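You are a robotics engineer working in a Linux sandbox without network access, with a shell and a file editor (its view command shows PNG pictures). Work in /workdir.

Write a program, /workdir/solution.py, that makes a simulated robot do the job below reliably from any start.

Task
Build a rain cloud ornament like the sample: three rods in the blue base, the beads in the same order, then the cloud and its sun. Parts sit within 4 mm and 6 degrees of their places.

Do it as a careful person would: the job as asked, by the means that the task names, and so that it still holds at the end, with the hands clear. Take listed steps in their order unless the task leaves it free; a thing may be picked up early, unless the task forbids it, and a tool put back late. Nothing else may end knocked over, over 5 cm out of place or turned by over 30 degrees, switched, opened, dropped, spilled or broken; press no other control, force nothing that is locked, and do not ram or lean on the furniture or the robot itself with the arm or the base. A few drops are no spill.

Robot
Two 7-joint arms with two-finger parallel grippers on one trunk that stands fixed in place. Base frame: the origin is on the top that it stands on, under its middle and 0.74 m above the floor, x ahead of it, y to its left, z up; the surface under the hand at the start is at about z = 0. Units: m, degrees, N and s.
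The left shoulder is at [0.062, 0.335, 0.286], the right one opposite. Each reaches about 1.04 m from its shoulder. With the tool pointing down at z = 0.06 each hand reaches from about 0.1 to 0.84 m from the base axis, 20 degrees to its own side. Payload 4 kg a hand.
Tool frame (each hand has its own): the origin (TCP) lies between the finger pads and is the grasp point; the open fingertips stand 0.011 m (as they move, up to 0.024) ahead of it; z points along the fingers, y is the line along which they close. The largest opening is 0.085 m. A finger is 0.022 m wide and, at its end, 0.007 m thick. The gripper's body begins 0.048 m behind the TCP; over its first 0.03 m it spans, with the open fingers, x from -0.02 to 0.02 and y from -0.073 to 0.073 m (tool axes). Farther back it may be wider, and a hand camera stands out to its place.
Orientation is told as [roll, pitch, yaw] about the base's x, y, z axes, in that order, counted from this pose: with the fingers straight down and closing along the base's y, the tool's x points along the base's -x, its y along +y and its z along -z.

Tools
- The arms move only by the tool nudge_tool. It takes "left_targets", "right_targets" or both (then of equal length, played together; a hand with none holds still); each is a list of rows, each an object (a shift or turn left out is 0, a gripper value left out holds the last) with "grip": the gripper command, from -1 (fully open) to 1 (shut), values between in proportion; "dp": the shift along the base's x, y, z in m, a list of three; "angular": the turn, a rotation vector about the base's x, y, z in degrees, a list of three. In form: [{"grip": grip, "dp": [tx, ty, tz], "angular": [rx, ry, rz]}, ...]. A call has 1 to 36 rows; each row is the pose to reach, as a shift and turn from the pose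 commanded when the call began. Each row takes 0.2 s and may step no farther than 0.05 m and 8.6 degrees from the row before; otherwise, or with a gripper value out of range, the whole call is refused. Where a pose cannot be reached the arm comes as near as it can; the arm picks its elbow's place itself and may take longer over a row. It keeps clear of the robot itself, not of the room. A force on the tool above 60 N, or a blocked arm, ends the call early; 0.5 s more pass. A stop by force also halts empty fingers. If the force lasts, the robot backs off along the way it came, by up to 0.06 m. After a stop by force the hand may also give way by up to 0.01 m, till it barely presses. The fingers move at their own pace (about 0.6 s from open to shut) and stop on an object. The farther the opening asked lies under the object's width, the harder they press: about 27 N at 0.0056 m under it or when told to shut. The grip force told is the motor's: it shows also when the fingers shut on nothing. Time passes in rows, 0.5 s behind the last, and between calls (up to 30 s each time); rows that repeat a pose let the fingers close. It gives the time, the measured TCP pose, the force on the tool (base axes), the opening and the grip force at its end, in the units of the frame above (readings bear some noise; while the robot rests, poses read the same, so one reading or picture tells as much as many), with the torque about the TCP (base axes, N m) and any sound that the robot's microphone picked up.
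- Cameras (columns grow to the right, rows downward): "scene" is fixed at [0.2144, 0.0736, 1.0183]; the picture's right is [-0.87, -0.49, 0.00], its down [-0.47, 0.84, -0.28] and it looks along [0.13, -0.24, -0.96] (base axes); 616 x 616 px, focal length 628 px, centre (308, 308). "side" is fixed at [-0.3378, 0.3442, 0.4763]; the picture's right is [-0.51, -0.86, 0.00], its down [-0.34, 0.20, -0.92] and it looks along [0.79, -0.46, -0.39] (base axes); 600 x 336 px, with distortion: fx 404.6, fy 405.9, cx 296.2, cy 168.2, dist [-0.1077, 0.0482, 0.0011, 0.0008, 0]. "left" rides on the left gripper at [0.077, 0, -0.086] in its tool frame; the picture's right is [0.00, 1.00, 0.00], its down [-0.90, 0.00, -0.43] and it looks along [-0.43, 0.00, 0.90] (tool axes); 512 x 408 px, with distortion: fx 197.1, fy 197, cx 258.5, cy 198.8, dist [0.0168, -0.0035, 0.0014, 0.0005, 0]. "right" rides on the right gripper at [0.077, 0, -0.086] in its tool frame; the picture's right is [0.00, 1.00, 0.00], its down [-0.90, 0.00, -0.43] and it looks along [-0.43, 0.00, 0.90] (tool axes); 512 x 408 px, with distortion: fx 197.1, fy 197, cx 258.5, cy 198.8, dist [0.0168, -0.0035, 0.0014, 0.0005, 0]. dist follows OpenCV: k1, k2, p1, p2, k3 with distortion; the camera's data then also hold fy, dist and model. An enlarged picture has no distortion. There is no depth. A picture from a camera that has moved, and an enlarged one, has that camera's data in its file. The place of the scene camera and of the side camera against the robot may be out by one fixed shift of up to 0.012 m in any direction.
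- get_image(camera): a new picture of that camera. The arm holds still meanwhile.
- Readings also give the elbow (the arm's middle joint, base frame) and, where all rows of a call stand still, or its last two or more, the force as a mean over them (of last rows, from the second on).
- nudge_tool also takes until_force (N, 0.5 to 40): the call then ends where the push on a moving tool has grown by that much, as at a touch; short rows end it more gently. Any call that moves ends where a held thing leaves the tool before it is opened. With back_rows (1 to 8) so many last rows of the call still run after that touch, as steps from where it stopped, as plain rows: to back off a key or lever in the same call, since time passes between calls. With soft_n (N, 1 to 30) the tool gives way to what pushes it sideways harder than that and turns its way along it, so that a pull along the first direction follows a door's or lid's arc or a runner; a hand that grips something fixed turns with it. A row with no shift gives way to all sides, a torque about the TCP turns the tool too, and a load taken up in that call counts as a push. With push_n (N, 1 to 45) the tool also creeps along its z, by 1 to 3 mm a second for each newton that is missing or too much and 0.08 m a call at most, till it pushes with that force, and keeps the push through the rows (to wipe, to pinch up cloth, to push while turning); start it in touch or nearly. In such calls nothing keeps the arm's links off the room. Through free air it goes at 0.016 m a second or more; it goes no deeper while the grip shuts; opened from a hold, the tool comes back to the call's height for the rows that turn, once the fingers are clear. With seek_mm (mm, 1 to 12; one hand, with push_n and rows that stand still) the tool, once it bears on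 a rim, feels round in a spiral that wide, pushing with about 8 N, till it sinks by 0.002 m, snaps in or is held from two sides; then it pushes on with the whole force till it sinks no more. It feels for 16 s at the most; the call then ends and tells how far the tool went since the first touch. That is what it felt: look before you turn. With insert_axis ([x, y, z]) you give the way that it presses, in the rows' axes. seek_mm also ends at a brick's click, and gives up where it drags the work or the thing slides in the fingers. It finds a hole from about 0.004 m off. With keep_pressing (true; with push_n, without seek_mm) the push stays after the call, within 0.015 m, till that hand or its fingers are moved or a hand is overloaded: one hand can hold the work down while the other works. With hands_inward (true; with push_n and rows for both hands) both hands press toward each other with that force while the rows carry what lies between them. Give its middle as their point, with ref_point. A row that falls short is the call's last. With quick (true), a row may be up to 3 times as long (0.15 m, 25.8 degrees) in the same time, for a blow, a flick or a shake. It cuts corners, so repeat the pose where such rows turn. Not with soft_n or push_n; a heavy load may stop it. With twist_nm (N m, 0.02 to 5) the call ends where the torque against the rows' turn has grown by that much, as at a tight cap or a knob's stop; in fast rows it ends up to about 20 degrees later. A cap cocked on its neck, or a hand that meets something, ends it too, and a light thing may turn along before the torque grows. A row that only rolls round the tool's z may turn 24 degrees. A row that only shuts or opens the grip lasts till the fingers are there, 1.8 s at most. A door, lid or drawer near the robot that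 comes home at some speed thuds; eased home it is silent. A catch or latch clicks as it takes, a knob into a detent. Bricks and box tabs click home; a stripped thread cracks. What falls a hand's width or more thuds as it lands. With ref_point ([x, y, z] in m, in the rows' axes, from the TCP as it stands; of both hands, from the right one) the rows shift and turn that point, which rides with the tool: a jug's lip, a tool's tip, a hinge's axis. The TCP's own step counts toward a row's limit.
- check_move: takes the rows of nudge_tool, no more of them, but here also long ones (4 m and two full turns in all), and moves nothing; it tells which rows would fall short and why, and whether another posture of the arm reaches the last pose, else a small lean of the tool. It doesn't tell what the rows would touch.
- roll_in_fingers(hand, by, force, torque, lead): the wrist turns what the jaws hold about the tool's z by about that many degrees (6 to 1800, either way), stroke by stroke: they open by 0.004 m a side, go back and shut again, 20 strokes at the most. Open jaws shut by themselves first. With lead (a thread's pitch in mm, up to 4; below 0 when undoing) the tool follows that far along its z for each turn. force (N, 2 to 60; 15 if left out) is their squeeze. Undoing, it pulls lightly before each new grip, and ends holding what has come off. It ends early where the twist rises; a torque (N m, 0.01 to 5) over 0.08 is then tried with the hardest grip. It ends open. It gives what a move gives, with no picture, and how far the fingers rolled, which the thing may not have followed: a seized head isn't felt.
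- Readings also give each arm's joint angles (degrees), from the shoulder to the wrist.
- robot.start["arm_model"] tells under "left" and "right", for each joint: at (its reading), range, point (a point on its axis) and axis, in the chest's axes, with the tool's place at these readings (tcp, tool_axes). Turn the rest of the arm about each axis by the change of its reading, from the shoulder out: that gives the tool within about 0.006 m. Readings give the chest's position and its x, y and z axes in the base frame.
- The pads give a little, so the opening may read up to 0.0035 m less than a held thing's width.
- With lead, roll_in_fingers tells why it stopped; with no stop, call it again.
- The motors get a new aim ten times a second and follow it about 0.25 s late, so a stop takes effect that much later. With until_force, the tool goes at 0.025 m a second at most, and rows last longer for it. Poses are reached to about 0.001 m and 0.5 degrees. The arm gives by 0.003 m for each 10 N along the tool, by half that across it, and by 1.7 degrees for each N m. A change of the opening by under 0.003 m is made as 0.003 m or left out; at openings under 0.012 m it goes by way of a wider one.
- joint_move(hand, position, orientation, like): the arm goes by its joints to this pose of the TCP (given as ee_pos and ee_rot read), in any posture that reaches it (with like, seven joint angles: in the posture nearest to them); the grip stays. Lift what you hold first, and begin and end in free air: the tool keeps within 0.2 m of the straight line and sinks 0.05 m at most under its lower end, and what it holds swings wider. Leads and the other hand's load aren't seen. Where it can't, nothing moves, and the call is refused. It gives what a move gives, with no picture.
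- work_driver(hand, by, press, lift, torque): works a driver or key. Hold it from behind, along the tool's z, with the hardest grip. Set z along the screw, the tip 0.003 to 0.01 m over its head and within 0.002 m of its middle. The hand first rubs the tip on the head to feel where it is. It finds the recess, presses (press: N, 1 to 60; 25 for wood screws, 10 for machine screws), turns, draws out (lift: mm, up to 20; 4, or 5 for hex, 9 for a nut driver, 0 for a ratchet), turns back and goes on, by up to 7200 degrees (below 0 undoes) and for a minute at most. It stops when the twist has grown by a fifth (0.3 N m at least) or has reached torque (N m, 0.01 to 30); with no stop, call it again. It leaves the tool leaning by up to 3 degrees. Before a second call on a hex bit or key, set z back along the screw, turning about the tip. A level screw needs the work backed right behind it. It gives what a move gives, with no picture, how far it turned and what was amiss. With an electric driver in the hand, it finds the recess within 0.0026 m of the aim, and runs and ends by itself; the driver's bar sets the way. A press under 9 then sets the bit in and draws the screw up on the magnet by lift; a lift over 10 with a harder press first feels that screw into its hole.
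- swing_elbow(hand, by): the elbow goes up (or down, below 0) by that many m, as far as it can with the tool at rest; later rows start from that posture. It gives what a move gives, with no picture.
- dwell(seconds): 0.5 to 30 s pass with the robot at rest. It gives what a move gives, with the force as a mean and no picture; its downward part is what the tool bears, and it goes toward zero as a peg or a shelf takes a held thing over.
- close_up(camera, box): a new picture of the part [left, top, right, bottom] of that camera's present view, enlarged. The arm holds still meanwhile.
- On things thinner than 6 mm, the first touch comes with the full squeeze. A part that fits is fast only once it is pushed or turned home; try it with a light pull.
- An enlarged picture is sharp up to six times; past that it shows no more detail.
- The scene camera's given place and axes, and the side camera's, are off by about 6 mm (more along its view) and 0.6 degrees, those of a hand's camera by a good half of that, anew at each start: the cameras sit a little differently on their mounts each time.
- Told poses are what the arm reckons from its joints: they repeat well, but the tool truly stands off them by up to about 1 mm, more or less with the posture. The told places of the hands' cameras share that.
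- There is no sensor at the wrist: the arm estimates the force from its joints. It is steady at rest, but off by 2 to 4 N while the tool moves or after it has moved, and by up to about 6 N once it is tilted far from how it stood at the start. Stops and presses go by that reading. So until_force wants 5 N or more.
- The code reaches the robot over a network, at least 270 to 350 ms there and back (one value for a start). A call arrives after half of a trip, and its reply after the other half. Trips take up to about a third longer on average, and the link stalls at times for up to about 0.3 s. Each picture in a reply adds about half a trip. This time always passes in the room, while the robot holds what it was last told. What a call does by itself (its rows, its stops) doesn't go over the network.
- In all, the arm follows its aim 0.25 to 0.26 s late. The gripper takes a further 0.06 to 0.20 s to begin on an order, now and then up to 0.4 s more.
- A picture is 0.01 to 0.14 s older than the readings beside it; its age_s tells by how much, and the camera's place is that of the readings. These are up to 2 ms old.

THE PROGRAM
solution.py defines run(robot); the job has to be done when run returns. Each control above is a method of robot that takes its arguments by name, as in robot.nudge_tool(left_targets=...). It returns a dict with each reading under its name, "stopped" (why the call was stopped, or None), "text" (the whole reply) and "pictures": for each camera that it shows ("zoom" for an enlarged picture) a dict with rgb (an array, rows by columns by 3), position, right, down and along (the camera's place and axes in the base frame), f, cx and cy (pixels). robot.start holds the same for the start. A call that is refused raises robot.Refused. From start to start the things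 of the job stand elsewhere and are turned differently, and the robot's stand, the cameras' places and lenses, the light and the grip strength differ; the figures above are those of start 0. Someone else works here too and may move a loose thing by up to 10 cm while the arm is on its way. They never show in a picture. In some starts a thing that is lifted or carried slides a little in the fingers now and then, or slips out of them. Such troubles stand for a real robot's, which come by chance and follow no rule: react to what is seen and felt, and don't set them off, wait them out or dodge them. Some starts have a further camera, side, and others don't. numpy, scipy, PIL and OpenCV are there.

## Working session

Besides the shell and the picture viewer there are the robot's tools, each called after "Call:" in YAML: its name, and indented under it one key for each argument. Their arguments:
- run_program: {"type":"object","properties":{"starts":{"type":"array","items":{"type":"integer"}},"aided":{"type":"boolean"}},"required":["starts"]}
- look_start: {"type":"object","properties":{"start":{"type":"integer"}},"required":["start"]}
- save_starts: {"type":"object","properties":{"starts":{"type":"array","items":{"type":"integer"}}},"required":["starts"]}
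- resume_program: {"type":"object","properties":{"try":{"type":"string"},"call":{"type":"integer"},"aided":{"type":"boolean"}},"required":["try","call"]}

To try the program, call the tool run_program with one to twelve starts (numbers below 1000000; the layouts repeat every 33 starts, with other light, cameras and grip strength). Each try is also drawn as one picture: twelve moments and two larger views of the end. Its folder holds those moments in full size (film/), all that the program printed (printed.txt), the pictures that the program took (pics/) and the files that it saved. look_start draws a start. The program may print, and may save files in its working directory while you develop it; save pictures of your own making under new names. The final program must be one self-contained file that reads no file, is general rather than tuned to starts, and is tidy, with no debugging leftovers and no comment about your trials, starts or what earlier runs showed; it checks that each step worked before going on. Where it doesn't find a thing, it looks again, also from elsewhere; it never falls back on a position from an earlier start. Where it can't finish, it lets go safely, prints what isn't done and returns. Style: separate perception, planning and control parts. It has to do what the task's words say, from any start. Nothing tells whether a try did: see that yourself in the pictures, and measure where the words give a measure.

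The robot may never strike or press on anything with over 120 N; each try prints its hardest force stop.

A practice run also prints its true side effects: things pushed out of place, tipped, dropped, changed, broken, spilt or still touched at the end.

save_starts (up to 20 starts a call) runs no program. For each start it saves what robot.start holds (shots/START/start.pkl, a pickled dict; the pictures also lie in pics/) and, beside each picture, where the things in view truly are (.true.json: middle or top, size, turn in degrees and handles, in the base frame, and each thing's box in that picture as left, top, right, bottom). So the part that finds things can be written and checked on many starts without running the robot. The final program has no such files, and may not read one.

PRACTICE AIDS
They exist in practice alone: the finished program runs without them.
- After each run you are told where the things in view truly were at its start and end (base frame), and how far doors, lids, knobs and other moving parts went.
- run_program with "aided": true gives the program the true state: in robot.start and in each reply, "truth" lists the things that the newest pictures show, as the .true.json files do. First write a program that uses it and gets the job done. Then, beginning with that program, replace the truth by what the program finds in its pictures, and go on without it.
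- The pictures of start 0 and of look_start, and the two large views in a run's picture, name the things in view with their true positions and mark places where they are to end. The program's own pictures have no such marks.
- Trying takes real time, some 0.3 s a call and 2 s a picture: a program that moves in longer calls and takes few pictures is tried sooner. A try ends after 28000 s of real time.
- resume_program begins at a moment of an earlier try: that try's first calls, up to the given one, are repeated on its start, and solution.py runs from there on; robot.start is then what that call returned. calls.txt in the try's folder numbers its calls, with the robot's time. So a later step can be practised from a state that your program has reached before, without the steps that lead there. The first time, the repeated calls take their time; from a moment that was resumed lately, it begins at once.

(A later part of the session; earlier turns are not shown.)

```bash
cd /workdir && cat src/40_job.py
```

```text
# ======================================================================================
# The job
# ======================================================================================


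class Lookout:
    """Takes the hands' cameras to where they can tell what the scene doesn't know yet."""

    # Azimuths to choose from, and slants, of the looks at a place where something went wrong.
    CLOSE_BY = [((0, 90, 180, 270), 5), ((45, 225), 35), ((135, 315), 35)]
    # High postures (inward pan, stoop, bend, nod, roll): a first round, then views from elsewhere.
    ROUND = [(45, -5, 85, 5), (90, -5, 85, 5), (-10, -5, 85, 12)]
    ELSEWHERE = [(20, 15, 70, 5), (60, 15, 70, 5), (-50, -5, 85, 10), (90, -5, 85, 0, 70), (90, -5, 85, 0, -70),
                 (0, 10, 75, 0, 90), (0, 10, 75, 0, -90), (45, 25, 65, 0, 90), (45, 25, 65, 0, -90)]

    def __init__(self, arms):
        self.arms, self.hands, self.scene = arms, arms.hands, arms.scene
        self.surveyed = False
        self.letdowns = []  # points at which a close look did not show what was expected
        self.bead_colours = Counter()  # as the sample has them

    def missing(self):
        """The kinds of which fewer things are known than there must be."""
        known = self.scene.things + [hand.load for hand in self.hands if hand.load]
        short = Counter(Scene.COUNTS) - Counter(thing.kind for thing in known)
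        short["bead"] += len(self.bead_colours - Counter(thing.colour for thing in known))
        return list(+short)

    def onto(self, view, subject=None):
        """A view in which all known things but its subject may be in the way."""
        loads = [Thing(hand.load.kind, hand.aim @ hand.load.pose) for hand in self.hands if hand.load]
        return view.past([thing for thing in self.scene.things if thing is not subject] + loads)

    def first_survey(self):
        for hand in self.hands:
            seated = self._calibrate(hand)
            self.arms.draw_in(hand)
            if not (self._calibrate(hand) or seated):
                raise Setback(f"the {hand.name} camera doesn't see its fingers")
        for hand in self.hands:
            views = hand.panorama()
            hand.camera.cast = colour_cast(views, self.scene.table_points())
            self.scan(hand, views)
        for hand in self.hands:
            for form in self.ROUND[1:]:
                self._scan_from(hand, form)
        self.surveyed = True

    @staticmethod
    def _calibrate(hand):
        return hand.opening > WIDE_OPEN - MM and calibrate(hand.view_of(outline_points("fingers", hand.pose), 8 * MM))

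    def search(self, needed, around=None):
        """Looks from one place after another until nothing is missing, or at least nothing needed."""
        for azimuths, slant in self.CLOSE_BY:
            if around is not None and self.missing():
                with contextlib.suppress(Setback):
                    hand = self.look_at(around, 0.36, azimuths, slant)
                    self.scan(hand, hand.panorama())
        for forms, sought in ((self.ROUND, Scene.COUNTS), (self.ELSEWHERE, needed)):
            for hand, form in itertools.product(sorted(self.hands, key=lambda h: h.pose[2, 3]), forms):
                if any(kind in sought for kind in self.missing()):
                    self._scan_from(hand, form)

    def _scan_from(self, hand, form):
        joints = high_posture(hand.arm, *form)
        if self.arms.space(hand).gaps(joints)[0] > 0.015:
            with contextlib.suppress(Setback):
                self.arms.go(hand, joints)
                self.scan(hand, hand.panorama())

    def scan(self, hand, views):
        """Adds the missing things that these views suggest and that an enlarged view confirms."""
        self.scene.map_table(views)
        self.recheck([thing for thing in self.scene.all("bead", *Scene.PATCHES) if thing.seat is None], views)
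        for kind in self.missing():
            if kind in Scene.PATCHES:
                self._scan_large(hand, views, kind)
        if self.scene.one("holder") and {"rod", "sun"} & set(self.missing()):
            self._scan_holder(hand, views)
        if "bead" in self.missing():
            self._scan_beads(hand, views)
        for kind in self.missing() if self.surveyed else ():
            if kind in ("rod", "cloud", "sun"):
                self._scan_fallen(hand, views, kind)
        note('scan', hand.name, 'missing', self.missing(), len(self.scene.all('bead')), things=[(t.kind, t.pose, t.colour, t.seat) for t in self.scene.things], open=self.scene.open_points)  # DEV

    def _scan_large(self, hand, views, kind):
        for rough in self.scene.large_spots(kind, views)[:2]:
            view = hand.view_of(outline_points(kind, rough.pose), 0.015)
            match = locate(SHAPES[kind], [rough.pose, rough.pose @ turn(z=180)], [view], RESTING, 6 * MM, 1.5 * MM)
            note('  large', kind, round(rough.quality, 2), round(match.quality, 2), view.frames(outline_points(kind, match.pose)).mean().round(2), fit=(kind, match.pose))  # DEV
            if match.quality > 0.6 and view.frames(outline_points(kind, match.pose)).mean() > 0.6:
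                self.scene.add(Thing(kind, match.pose))
                return

    def _scan_holder(self, hand, views):
        holder = self.scene.one("holder")
        if not any(view.frames(holder.middle) for view in views):
            return
        places = [("rod", holder.pose @ rod) for rod in RODS_IN_HOLDER] + [("sun", holder.pose @ SUN_IN_HOLDER)]
        view = hand.view_of(np.vstack([outline_points(HEADS[kind], pose) for kind, pose in places]), 0.015)
        for kind, pose in places:
            refuted = sum(length(point - pose[:3, 3]) < 0.01 for point in self.letdowns) > 1
            if kind in self.missing() and not refuted and not self.scene.near(pose[:3, 3], [kind], 0.015):
                match = locate(SHAPES[HEADS[kind]], [pose], [view], Freedom((4, 4, 1), (1, 1, 2)), 6 * MM, 0.7 * MM)
                note('  in holder', kind, round(match.quality, 2), match.count, fit=(HEADS[kind], match.pose))  # DEV
                if match.quality > 0.4:
                    self.scene.add(Thing(kind, pose))

    def _scan_beads(self, hand, views):
        enlarged = []
        for spot in self.scene.round_spots(views)[:14]:
            if not any(self.scene.in_sight(spot, view) for view in views):
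                continue
            view = next((view for view in enlarged if view.frames(spot, 45)), None)
            if view is None:
                view = hand.view_of(spot, 0.06)
                enlarged = enlarged[-2:] + [view]
            match = locate_bead(spot, self.scene.floor(spot), [view], 6 * MM, MM)
            bead = Thing("bead", match.pose, bead_colour(match.pose, [view]))
            note('  bead', bead.colour, round(match.quality, 2), bead.middle * 1000, round(bead.lean), fit=('bead', match.pose))  # DEV
            if match.quality > 0.58 and self.scene.in_sight(bead.middle, view):
                self.scene.add(bead)

    def _scan_fallen(self, hand, views, kind):
        matches = [locate(SHAPES[kind], [rough.pose], [hand.view_of(outline_points(kind, rough.pose), 0.03)],
                          FALLEN, 4 * MM, MM) for rough in self.scene.fallen_spots(kind, views)[:3]]
        for rough in best_first(matches)[:1]:
            points, close = outline_points(kind, rough.pose), []
            face = rough.pose[:3, 1] * np.sign(rough.pose[:3, 1] @ (hand.pose[:3, 3] - points[0]))
            aspect = ([bearing(face)], 40) if kind == "sun" and face[2] < 0.5 else self.CLOSE_BY[0]
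            hand = self.look_at(points.mean(axis=0), 0.22, *aspect)
            aside, here = 0.02 * unit(np.cross(rough.pose[:3, 2 if kind == "rod" else 0], UP)), hand.aim
            for side in (1, -1):
                hand.move(shift(*(side * aside)) @ here)
                view = self.onto(hand.view_of(points, 0.03))
                close.append((view.by_tint() if kind == "rod" else view).without_edges(self.scene.things))
            match = pin_down(kind, rough.pose, close)
            note('  fallen', kind, round(rough.quality, 2), round(match.quality, 2), match.count, Thing(kind, match.pose).middle * 1000, round(Thing(kind, match.pose).lean, 1), fit=(kind, match.pose), rough=rough.pose, known=[(t.kind, t.pose) for t in self.scene.things])  # DEV
            if match.quality > (0.5 if kind == "sun" else 0.6):
                self.scene.add(Thing(kind, match.pose))

    def look_at(self, point, distance, azimuths, slant):
        """Brings an empty hand's camera to face a point; gives that hand."""
        options = [(*plan_look(self.arms.space(hand), hand.posture(), point, distance, azimuths, slant), hand)
                   for hand in self.hands if not hand.load]
        for _, joints, hand in sorted(options, key=lambda option: option[0]):
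            if joints is not None:
                with contextlib.suppress(Setback):
                    self.arms.go(hand, joints)
                    return hand
        raise Setback("there is no place to look from")

    def side_views(self, pose, points, distance):
        """Yields hands with their views of points, from the near and the far long side of a pose by turns."""
        sides = (-90, 90) if pose[:3, 1] @ pose[:3, 3] > 0 else (90, -90)
        for slant, side in itertools.product((50, 35, 62), sides):
            with contextlib.suppress(Setback):
                hand = self.look_at(points.mean(axis=0), distance, [bearing(pose[:3, 0]) + side], slant)
                yield hand, hand.view_of(points, 0.015)

    def read_sample(self):
        """The sample's bead colours, rod by rod from the bottom up, and the side of its lettering."""
        sample = self.scene.one("sample")
        for _, view in self.side_views(sample.pose, outline_points("sample", sample.pose), 0.3):
            match = locate(SHAPES["sample"], [sample.pose, sample.pose @ turn(z=180)], [view], RESTING, 8 * MM, MM)
            base = match.pose @ BASE_IN_SAMPLE
            order = [[bead_colour(base @ bead_seat(rod, level), [view]) for level in range(3)] for rod in range(3)]
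            front = lettered_side(base, [view])
            at_hand = [bead.colour for bead in self.scene.all("bead")]
            plausible = all(sum(order, []).count(colour) >= min(at_hand.count(colour), 3) for colour in at_hand)
            note('sample', round(match.quality, 2), order, front, plausible, fit=('sample', match.pose))  # DEV
            if match.quality > 0.5 and front and plausible:
                sample.pose, self.bead_colours = match.pose, Counter(sum(order, []))
                return order, front
        raise Setback("the sample could not be read")

    def orient_base(self, front):
        """Turns the base's frame so that its lettering is on the same side as the sample's."""
        base = self.scene.one("base")
        for _, view in self.side_views(base.pose, outline_points("base", base.pose), 0.27):
            self.measure(base, view)
            side = lettered_side(base.pose, [view])
            note('base side', side, bearing(base.pose[:3, 0]))  # DEV
            if side:
                self.scene.update(base, base.pose @ turn(z=0 if side == front else 180))
                return
        raise Setback("the base's lettering could not be seen")

    def measure(self, thing, view):
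        """Corrects a thing's pose from a close view; forgets the thing if it is no longer there."""
        view = self.onto(view, thing)
        if thing.kind == "bead":
            match = locate_bead(thing.middle, self.scene.floor(thing.middle), [view], 9 * MM, MM)
        elif thing.kind in HEADS:
            shape = SHAPES[HEADS[thing.kind] if thing.lean < 30 else thing.kind]
            view = view.by_tint() if shape is SHAPES["rod"] else view
            match = locate(shape, [thing.pose], [view], Freedom((9, 9, 0.5), (0.3, 0.3, 3)), 8 * MM, 0.5 * MM)
        else:
            flips = (0, 180) if thing.kind == "cloud" else (0,)
            guesses = [thing.pose @ turn(z=flip + yaw) for flip in flips for yaw in (0, -1.5, 1.5)]
            match = locate(SHAPES[thing.kind], guesses, [view], RESTING, 8 * MM, MM)
        note('measure', thing, round(match.quality, 2), match.count, (match.pose - thing.pose)[:3, 3] * 1000, 'z', round(match.pose[2, 3] * 1000, 1), 'lean', round(Thing('bead', match.pose).lean), fit=(thing.kind, match.pose))  # DEV
        if match.quality < 0.5:
            self.scene.forget(thing)
            self.letdowns.append(thing.pose[:3, 3])
            raise Setback(f"the {thing} is not where it was")
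        self.scene.update(thing, match.pose)
        if thing.kind == "bead":
            thing.colour = bead_colour(match.pose, [view])

    def recheck(self, things, views):
        """Forgets those things that the views show to be gone; gives the poses of those seen well."""
        seen = {}
        for thing in things:
            match = locate(SHAPES[thing.kind], [thing.pose], [self.onto(view, thing) for view in views],
                           Freedom((5, 5, 0.5), (0.1, 0.1, 2)), 6 * MM, 1.5 * MM)
            if match.count > 45: note('  near', thing, round(match.quality, 2), match.count, (match.pose - thing.pose)[:3, 3] * 1000, fit=(thing.kind, match.pose))  # DEV
            if match.count > 45 and match.quality > 0.55:
                seen[thing] = match.pose
            elif match.count > 45 and match.quality < 0.3:
                self.scene.forget(thing)
        return seen

    def check_around(self, hand, centre):
        """Makes sure that the things near one are where they were, and corrects their poses."""
        near = self.scene.near(centre.middle, ("bead", *Scene.PATCHES), 0.08)
        near = [thing for thing in near if thing is not centre]
        if near:
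            view = hand.view_of(np.vstack([outline_points(thing.kind, thing.pose) for thing in near]), 0.01)
            for thing, pose in self.recheck(near, [view]).items():
                self.scene.update(thing, pose)
        for thing in near:
            if thing not in self.scene.things:
                raise Setback(f"the {thing} is not where it was")

    def measure_load(self, hand):
        """Corrects the pose of a held thing; tells whether it was made out."""
        views, here = [], hand.aim
        if hand.load.kind == "rod":  # it shows so little that it has to be seen against two backgrounds
            hand.move(raised(here, 0.025))
            views.append(hand.view_of_load())
            hand.move(here)
        views.append(hand.view_of_load())
        match = locate_held(hand.load, views, 0.0)
        if match.quality < 0.6 and hand.load.kind != "bead":
            lower = locate_held(hand.load, views, 18 * MM)
            match = lower if lower.quality > match.quality + 0.1 else match
        note('held', hand.load, round(match.quality, 2), match.count, (match.pose - hand.load.pose)[:3, 3] * 1000, turn_between(hand.load.pose, match.pose), 'w', hand.opening, fit=(hand.load.kind, views[-1].tool @ match.pose), prior=hand.load.pose)  # DEV
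< truncated lines 253-405 >
...self.oriented_base = base
        return base

    def choose(self, things, goals, hands, leeway=0.0):
        """The hand and the transfer that bring one of these things to a goal best, or None."""
        for step in (15, 4):
            options = []
            for hand, thing in itertools.product(hands, things):
                room = self.arms.room(hand, [thing], leeway)
                plan = plan_transfer(hand.arm, room, thing, goals, hand.posture(), step, misses=hand.misses)
                if plan:
                    options.append((plan.cost + 2 * hand.pose[2, 3], hand, plan))
            if options:
                return min(options, key=lambda option: option[0])[1:]
        return None

    def fetch(self, seat):
        """Takes a part for a seat in a way that lets it be put there; gives the hand that holds it."""
        for _ in range(6):
            parts = self.scene.loose(seat.kind, seat.colour)
            if not parts:
                raise Setback(f"no {seat} was found")
            parts = [part for part in parts if self.scene.near(part.middle, ["base"], 0.02)] or parts
            goals = seat.goals(self.scene.one("base").pose)
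            choice = self.choose(parts, goals, self.hands)
            if not choice:
                self.rearrange(parts, goals)
            elif self.take(*choice, goals):
                return choice[0]
        raise Setback(f"no {seat} can be taken")

    def stopovers(self, kind, goals):
        """Goals on the table from which one more transfer would bring a part to one of these goals."""
        found, rooms = [], {hand: self.arms.room(hand) for hand in self.hands}
        for pose in free_rests(kind, self.scene.room(), [hand.arm for hand in self.hands]):
            plans = [plan_transfer(hand.arm, room, Thing(kind, pose), goals, hand.posture(),
                                   worst_hold=2.5 if kind == "bead" else np.inf) for hand, room in rooms.items()]
            if any(plans):
                found.append((min(plan.cost for plan in plans if plan), pose))
        found.sort(key=lambda option: option[0])
        standing = [(cost, pose) for cost, pose in found if pose[2, 2] > 0.7]
        lying = [(cost, pose) for cost, pose in found if pose[2, 2] <= 0.7]
        kept = found if kind in ("cloud", "sun") else standing[:3] + lying[:4]  # a few do for a round part
        return [goal for cost, pose in kept for goal in resting_goals(kind, pose, cost - found[0][0])]

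    def stands(self, kind):
        """Goals for a part on free spots of the table, where it had best be upright."""
        poses = free_rests(kind, self.scene.room(), [hand.arm for hand in self.hands])
        return [goal for pose in poses for goal in resting_goals(kind, pose, 3 - 3 * pose[2, 2])]

    def rearrange(self, parts, goals):
        """Moves one of these parts to where it is fewer transfers from the goals, or else a bead out of the way."""
        for _ in range(2):
            goals = self.stopovers(parts[0].kind, goals)
            if self.shift_to(parts, goals) or parts[0].kind == "cloud" and self.relay_to(parts[0], goals):
                return
        for bead in self.scene.near(parts[0].middle, ["bead"], 0.15):
            if self.shift_to([bead], self.stands("bead")):
                return
        self.scene.forget(parts[0])
        raise Setback(f"the {parts[0]} is out of the hands' reach")

    def shift_to(self, things, goals):
        """Sets about moving one of these things to a goal on the table; tells whether there was a way."""
        choice = self.choose(things, goals, self.hands)
        if choice and self.take(*choice, goals):
            self.set_down(choice[0], goals)
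        return bool(choice)

    def relay_to(self, part, goals):
        """Like shift_to, but one hand holds the part upright in the air and the other takes it from there."""
        rests = free_rests(part.kind, self.scene.room(), [hand.arm for hand in self.hands])
        poses = np.array([raised(rest, height) for rest in rests if rest[2, 2] > 0.7 for height in (0.1, 0.18, 0.26)])
        aloft = [Goal(poses, 0, 0)] if len(poses) else []
        first = self.choose([part], aloft, self.hands)
        if first and self.take(*first, aloft):
            giver, taker = first[0], self.arms.other(first[0])
            offered = self.hold_out(giver, poses)
            with self.arms.keeping_still(giver):
                second = offered and self.choose([offered], lifted(offered), [taker], 0.005)
                taken = second and self.take(*second, lifted(offered))
            if not taken:
                self.give_up(giver, f"the {part} could not be handed over")
            self.set_down(taker, goals)
        return bool(first)

    def hold_out(self, giver, poses):
        """Brings a load to one of some poses at which the other hand can take it; gives it as it then is."""
        taker, kind, options = self.arms.other(giver), giver.load.kind, []
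        tools = poses @ inverse(giver.load.pose)
        costs = descent_costs(self.arms.space(giver, leeway=0.005), tools, 0, giver.posture())
        for index in np.flatnonzero(np.isfinite(costs)):
            room = self.arms.room(taker, other_posture=giver.arm.joints(tools[index]))
            offered = Thing(kind, poses[index])
            plan = plan_transfer(taker.arm, room, offered, lifted(offered), taker.posture())
            if plan:
                options.append((costs[index] + plan.cost, index))
        note('hold out', len(options), np.isfinite(costs).sum(), options and round(min(options)[0], 1))  # DEV
        if not options:
            return None
        self.arms.go_to(giver, tools[min(options)[1]])
        self.lookout.measure_load(giver)
        return Thing(kind, giver.aim @ giver.load.pose)

    def take(self, hand, plan, goals):
        """Looks at a thing from close by and picks it up; tells whether the plan still held."""
        thing, colour, lean = plan.thing, plan.thing.colour, plan.thing.lean
        try:
            for _ in range(3):
                note('PLAN', thing, hand.name, round(plan.cost, 1), 'slant', round(angle_between(plan.pick[:3, 2], -UP)), 'open', plan.opening, thing.middle * 1000)  # DEV
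                hand.grip(plan.opening)
                self.arms.go_to(hand, raised(plan.pick, PICK_RISE))
                self.lookout.check_around(hand, thing)
                self.lookout.measure(thing, hand.view_of(outline_points(thing.kind, thing.pose), 0.014))
                choice = self.choose([thing], goals, [hand], 0.005)
                if not choice or thing.colour != colour or abs(thing.lean - lean) > 30:
                    return False
                plan = choice[1]
                if length(turn_between(hand.aim, plan.pick)) < 8:
                    break
            self.scene.forget(thing)
            self.pick_up(hand, plan)
            return True
        finally:
            if not hand.load or not hand.holding():
                hand.misses.append(plan.pick)

    def pick_up(self, hand, plan):
        thing, above = plan.thing, raised(plan.pick, PICK_RISE)
        if length(turn_between(hand.aim, above)) >= 8:
            self.arms.go_to(hand, above)
        approach = straight_line(hand.aim, above) + straight_line(above, raised(plan.pick, 0.036), 0.02)
        free = hand.follow(approach, plan.opening) and hand.feel(raised(plan.pick, 2 * MM * plan.hold.grazing), 4 * MM)
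        if free and plan.hold.grazing:
            free = hand.feel(raised(plan.pick, -7 * MM), MM)
        if not free:
            if hand.pose[2, 3] - plan.pick[2, 3] > 2.5 * MM:
                raise Setback(f"the fingers met something on their way to the {thing}")
            advance = fingertip_reach(plan.hold.width) - fingertip_reach(plan.opening)
            hand.move(raised(hand.aim, advance - 0.7 * MM if plan.hold.grazing else MM))
        self.origin = plan.pick @ plan.hold.pose
        felt_floor = plan.hold.grazing and not free and abs(thing.lean - 90) < 2
        grasp = inverse(raised(plan.pick, -0.8 * MM if felt_floor else hand.aim[2, 3] - plan.pick[2, 3])) @ self.origin
        hand.grip(0.0)
        note('grip', hand.opening, (hand.pose - plan.pick)[:3, 3] * 1000)  # DEV
        low, high = (21 * MM, 31 * MM) if thing.kind == "bead" else plan.hold.width + np.array([-4, 2]) * MM
        if not low < hand.opening < high:
            hand.grip(plan.opening)
            raise Setback(f"the fingers did not close on the {thing}")
        hand.load = Thing(thing.kind, grasp, thing.colour)
        if self.arms.other(hand).load:
            self.let_go(self.arms.other(hand), 0.0)
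            self.origin = raised(self.origin, -self.origin[2, 3])
        if not hand.move(above, 0.02) or not hand.holding():
            raise Setback(f"the {thing} did not come along")

    def plan_release(self, hand, goals):
        """The pose at which the held thing is best let go."""
        for leeway in (0.0, 0.008):
            room = self.arms.room(hand, leeway=leeway)
            target = plan_put(hand.arm, room, hand.load.pose, hand.opening, goals, hand.posture())[1]
            if target is not None:
                return target
        return None

    def let_go(self, hand, rise):
        hand.grip(hand.opening + RELEASE_GAP)
        hand.load = None
        if abs(hand.aim[2, 1]) > 0.7:  # one finger is under the thing
            hand.move(hand.aim @ shift(z=-0.022), 6 * MM)
        hand.move(raised(hand.aim, rise))

    def set_down(self, hand, goals):
        """Stands the held thing on the table and looks at how it came to rest."""
        target = self.plan_release(hand, goals)
        thing = Thing(hand.load.kind, self.origin if target is None else target, hand.load.colour)
        tool = thing.pose @ inverse(hand.load.pose)
        self.arms.go_to(hand, raised(tool, PICK_RISE))
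        if hand.move(raised(tool, 0.036)):
            hand.feel(tool, 3 * MM)
        self.let_go(hand, PICK_RISE)
        self.scene.add(thing)
        self.lookout.measure(thing, hand.view_of(outline_points(thing.kind, thing.pose), 0.014))

    def put_back(self, hand):
        with contextlib.suppress(Setback):
            self.set_down(hand, self.stands(hand.load.kind) if hand.load.kind in ("bead", "cloud") else [])

    def peek(self, hand, seat, target):
        """The tool pose near a seat from which the camera sees both the part and where it goes."""
        base = self.scene.one("base").pose
        over = raised(target, (base @ seat.pose - target)[2, 3] + seat.entry + Seat.HOVER) @ inverse(hand.load.pose)
        offsets = np.vstack([(0, 0)] + [circle(0, 0, radius * MM, 12) for radius in (12, 20, 30, 45, 70, 100, 140)])
        poses = np.array([shift(*offset) @ over for offset in offsets])
        joints = hand.arm.joints(poses)
        gaps = self.arms.space(hand, leeway=0.005).gaps(joints)
        hindrance = np.maximum(8 - gaps / MM, 0) / 4 + np.maximum(-2 - hand.arm.slack(joints), 0)
        hindrance[1:] = np.maximum.accumulate(hindrance[1:].reshape(-1, 12)).ravel()
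        scores = (3 * hand.would_see(poses, place(base, seat.mouth())) - length(offsets) / 0.08 - hindrance
                  + 6 * np.minimum(hand.would_see(poses, outline_points("base", base)), 0.6))
        return poses[scores.argmax()]

    def fit(self, hand, seat):
        """Puts the held part in its seat, feeling around for the mouth if it meets a rim."""
        for probe in self.PROBES[:1] if crosswise(hand.load) else self.PROBES:
            target, mouth = self.line_up(hand, seat)
            if self.insert(hand, seat, shift(*probe) @ target, mouth):
                return
        self.give_up(hand, f"the {seat} did not go in")

    def line_up(self, hand, seat):
        """Holds the part over its seat and measures both; gives its pose to be and the mouth's offset."""
        base = self.scene.one("base")
        for attempt in itertools.count():
            target = self.plan_release(hand, seat.goals(base.pose))
            if target is None:
                self.give_up(hand, f"the {seat} can't be brought to its place as it is held")
            pose = self.peek(hand, seat, target)
            if attempt and length(turn_between(hand.aim, pose)) < 8 or attempt == 3:
                break
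            self.arms.go_to(hand, raised(pose, self.SAG))
            seen = self.lookout.measure_load(hand)
            if not hand.holding():
                raise Setback(f"the {seat} slipped out")
            if not seen and seat.kind == "bead":
                self.give_up(hand, f"the {seat} has turned in the fingers")
        self.arms.go_to(hand, pose)
        in_base = inverse(base.pose) @ target
        mouth = self.lookout.measure_mouth(hand, seat)
        return base.pose @ in_base, mouth

    def give_up(self, hand, reason):
        """Puts the held part down, so that it can be taken afresh and in another way."""
        hand.misses.append(self.origin @ inverse(hand.load.pose))
        self.put_back(hand)
        raise Setback(reason)

    def insert(self, hand, seat, target, mouth):
        """Slides the held part into its seat by touch and lets it go; tells whether it left the hand."""
        lift = target[2, 3] - (self.scene.one("base").pose @ seat.pose)[2, 3]
        grasp = inverse(hand.load.pose)
        entry = mouth @ raised(target, seat.entry - lift) @ grasp
        home = (mouth @ target if seat.kind == "sun" else target) @ grasp
        end = home if seat.kind == "bead" else raised(home, -10 * MM)
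        over = raised(entry, max(hand.aim[2, 3] - entry[2, 3], 8 * MM))
        start = raised(hand.aim, over[2, 3] - hand.aim[2, 3])
        approach = [start, *straight_line(start, over, 0.015), over, *straight_line(over, raised(entry, 5 * MM))]
        free = hand.follow(approach) and hand.feel(raised(entry, -6 * MM), 1.5 * MM)
        if free and entry[2, 3] - home[2, 3] > 0.02:
            free = hand.feel(raised(home, 5 * MM), 5 * MM)
        free = free and hand.feel(end, 1.5 * MM)
        if entry[2, 3] - hand.pose[2, 3] > 5 * MM and hand.pose[2, 3] - home[2, 3] > 2.5 * MM and hand.holding():
            free = hand.feel(end, 1.5 * MM, force=18)
        depth = entry[2, 3] - hand.pose[2, 3]
        note('insert', seat, 'lift', round(lift * 1000), 'depth', round(depth * 1000, 1), 'short', round((hand.pose[2, 3] - home[2, 3]) * 1000, 1), free)  # DEV
        if hand.holding() and (depth < min(0.6 * seat.entry, 0.015) or free and seat.kind in ("cloud", "sun")):
            hand.move(raised(hand.aim, max(depth, 0) + Seat.HOVER))
            return False
        self.let_go(hand, max(depth + Seat.HOVER, 0.055))
        return True


def run(robot):
    builder = Builder(robot)
    try:
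        left = builder.build()
    finally:
        builder.stand_clear()
    print("Not done: " + ", ".join(left) if left else "The ornament is built.")
```

```bash
cd /workdir && sed -n 250,408p src/40_job.py
```

```text
            lower = locate_held(hand.load, views, 18 * MM)
            match = lower if lower.quality > match.quality + 0.1 else match
        note('held', hand.load, round(match.quality, 2), match.count, (match.pose - hand.load.pose)[:3, 3] * 1000, turn_between(hand.load.pose, match.pose), 'w', hand.opening, fit=(hand.load.kind, views[-1].tool @ match.pose), prior=hand.load.pose)  # DEV
        seen = match.quality > (0.35 if hand.load.kind == "rod" else 0.45)
        if seen:
            hand.load.pose = match.pose
        return seen

    def measure_mouth(self, hand, seat):
        """The displacement of what a part goes into or onto from where the base alone would have it."""
        base = self.scene.one("base")
        if seat.kind == "rod" or hand.would_see([hand.aim], outline_points("base", base.pose))[0] > 0.2:
            self.measure(base, hand.view_of(outline_points("base", base.pose), 0.012))
        if seat.kind == "rod":
            return np.eye(4)
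        if seat.kind == "sun":
            cloud = base.pose @ CLOUD_SEAT
            view = self.onto(hand.view_of(place(cloud, SLOT), 0.035), self.scene.one("cloud"))
            match = locate(SHAPES["cloud"], [cloud], [view], Freedom((4, 4, 0.4), (0.5, 0.3, 2)), 4 * MM, 0.4 * MM)
            note('mouth cloud', round(match.quality, 2), match.count, (inverse(cloud) @ match.pose)[:3, 3] * 1000, turn_between(cloud, match.pose), fit=('cloud', match.pose))  # DEV
            if match.quality < 0.35:
                raise Setback("the cloud's slot is not to be seen")
            return match.pose @ inverse(cloud)
        rods = [rod.pose for rod in self.scene.fitted()
                if rod.kind == "rod" and (seat.kind == "cloud" or abs(rod.seat[0, 3] - seat.pose[0, 3]) < MM)]
        tips = np.array([place(rod, (0, 0, ROD_LENGTH)) for rod in rods])
        view = hand.view_of(tips, 0.015)
        matches = [locate(SHAPES["rod tip"], [rod], [view], Freedom((3, 3, 0.1), (0.5, 0.5, 0.1)), 3 * MM, 0.3 * MM)
                   for rod in rods]
        offsets = [place(match.pose, (0, 0, ROD_LENGTH)) - tip
                   for match, tip in zip(matches, tips) if match.quality > 0.35]
        for match in matches: note('mouth rod', round(match.quality, 2), match.count, np.array(offsets).ravel() * 1000, fit=('rod tip', match.pose))  # DEV
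        return shift(*(np.min(offsets, axis=0) + np.max(offsets, axis=0)) / 2) if offsets else np.eye(4)

    def shows_seated(self, seat, view):
        """Whether a view shows a part of the right kind and colour in a seat."""
        pose = self.scene.one("base").pose @ seat.pose
        shape = SHAPES[HEADS.get(seat.kind, seat.kind)]
        view = self.onto(view, next((part for part in self.scene.things if part.seat is seat.pose), None))
        match = locate(shape, [pose], [view], Freedom((2, 2, 2), (2, 2, 2)), 4 * MM, 0.6 * MM)
        middle = shape.edges[:, 0].mean(axis=0)
        note('seated?', seat, round(match.quality, 2), match.count, (place(match.pose, middle) - place(pose, middle)) * 1000, turn_between(pose, match.pose), fit=(seat.kind, match.pose))  # DEV
        return (match.quality > 0.42 and length(place(match.pose, middle) - place(pose, middle)) < 4 * MM
                and length(turn_between(pose, match.pose)) < 6
                and (seat.kind != "bead" or bead_colour(match.pose, [view]) == seat.colour))

    def sees_seated(self, seat, hand):
        """The same for a new view, enlarged to just that seat."""
        pose = self.scene.one("base").pose @ seat.pose
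        return self.shows_seated(seat, hand.view_of(outline_points(seat.kind, pose), 0.015))

    def inspect(self, seats):
        """Those of some seats that are seen to be filled, from at most two side views."""
        base, filled = self.scene.one("base"), []
        points = np.vstack([outline_points(seat.kind, base.pose @ seat.pose) for seat in seats]
                           + [outline_points("base", base.pose)])
        for hand, view in itertools.islice(self.side_views(base.pose, points, 0.27), 2):
            self.measure(base, view)
            filled += [seat for seat in seats
                       if seat not in filled and (self.shows_seated(seat, view) or self.sees_seated(seat, hand))]
            if len(filled) == len(seats):
                break
        return filled


class Builder:
    """Puts the ornament together, part by part."""

    ATTEMPTS = 10
    SAG = 18 * MM  # room that is left under a part until it is seen not to have slid down
    PROBES = np.vstack([(0, 0), (0, 0), circle(0, 0, 1.5, 5), circle(0, 0, 3.2, 7)]) * MM  # offsets tried at a mouth

    def __init__(self, robot):
        self.hands = [Hand(robot, name) for name in ("left", "right")]
        around = [circle(*hand.arm.shoulder[:2], 0.14, 16) for hand in self.hands]
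        around += [circle(*hand.pose[:2, 3], 0.05, 16) for hand in self.hands]
        self.scene = Scene(list(MAST_SOLIDS), np.vstack(around))
        self.arms = Arms(self.hands, self.scene)
        self.lookout = Lookout(self.arms)
        self.front = self.oriented_base = self.origin = None

    def build(self):
        """Does the job; gives a list of what is not done."""
        try:
            self.lookout.first_survey()
            self.lookout.search(Scene.COUNTS)
            if not self.scene.one("sample"):
                raise Setback("the sample was not found")
            order, self.front = self.lookout.read_sample()
        except Setback as setback:
            return [f"the whole ornament ({setback})"]
        seats = plan_seats(order)
        for number, seat in enumerate(seats):
            trouble = self.fill(seat)
            if trouble:
                return [f"{seat} ({trouble})", *map(str, seats[number + 1:])]
        seats = [seat for seat in seats if seat.kind != "rod"]  # by now the rods show only by what they carry
        try:
            filled = self.lookout.inspect(seats)
        except Setback as setback:
            return [f"the last check ({setback})"]
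        return [f"{seat} (not seen in its place)" for seat in seats if seat not in filled]

    def stand_clear(self):
        for hand in self.hands:
            if hand.load:
                self.put_back(hand)
            self.arms.withdraw(hand, 0.3)

    def fill(self, seat):
        """Brings a part to its seat, whatever goes wrong on the way; else gives the last setback."""
        trouble, spot, unsure = None, None, False
        for _ in range(self.ATTEMPTS):
            try:
                hand = next((hand for hand in self.hands if hand.load), None)
                if not self.find_base(spot):
                    return Setback("the base was not found")
                if unsure and not hand and self.lookout.inspect([seat]):
                    return self.record(seat)
                if trouble:
                    self.lookout.search([] if hand or self.scene.loose(seat.kind, seat.colour) else [seat.kind], spot)
                    if not hand and not self.scene.loose(seat.kind, seat.colour):
                        return Setback(f"no {seat} was found")
                    if not self.find_base(spot):
                        continue
                unsure = False
                hand = hand or self.fetch(seat)
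                unsure = True
                self.fit(hand, seat)
                if self.lookout.sees_seated(seat, hand):
                    return self.record(seat)
                raise Setback(f"the {seat} is not seen in its place")
            except Setback as setback:
                note('SETBACK', setback, scene=[(t.kind, t.pose, t.colour, t.seat) for t in self.scene.things])  # DEV
                trouble, spot = setback, min(self.hands, key=lambda hand: hand.pose[2, 3]).pose[:3, 3] * (1, 1, 0)
                self.recover()
        return trouble

    def record(self, seat):
        self.scene.add(Thing(seat.kind, self.scene.one("base").pose @ seat.pose, seat.colour, seat.pose))

    def recover(self):
        for hand in self.hands:
            if hand.load and not hand.holding():
                hand.load = None
            if hand.pose[2, 3] < 0.2:
                self.arms.withdraw(hand, 0.22)

    def find_base(self, around):
        """The base, which is sought and oriented anew if it has been lost; None if it is nowhere to be seen."""
        if not self.scene.one("base"):
            self.lookout.search(["base"], around)
        base = self.scene.one("base")
        if base and base is not self.oriented_base:
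            self.lookout.orient_base(self.front)
            self.oriented_base = base
        return base

    def choose(self, things, goals, hands, leeway=0.0):
```

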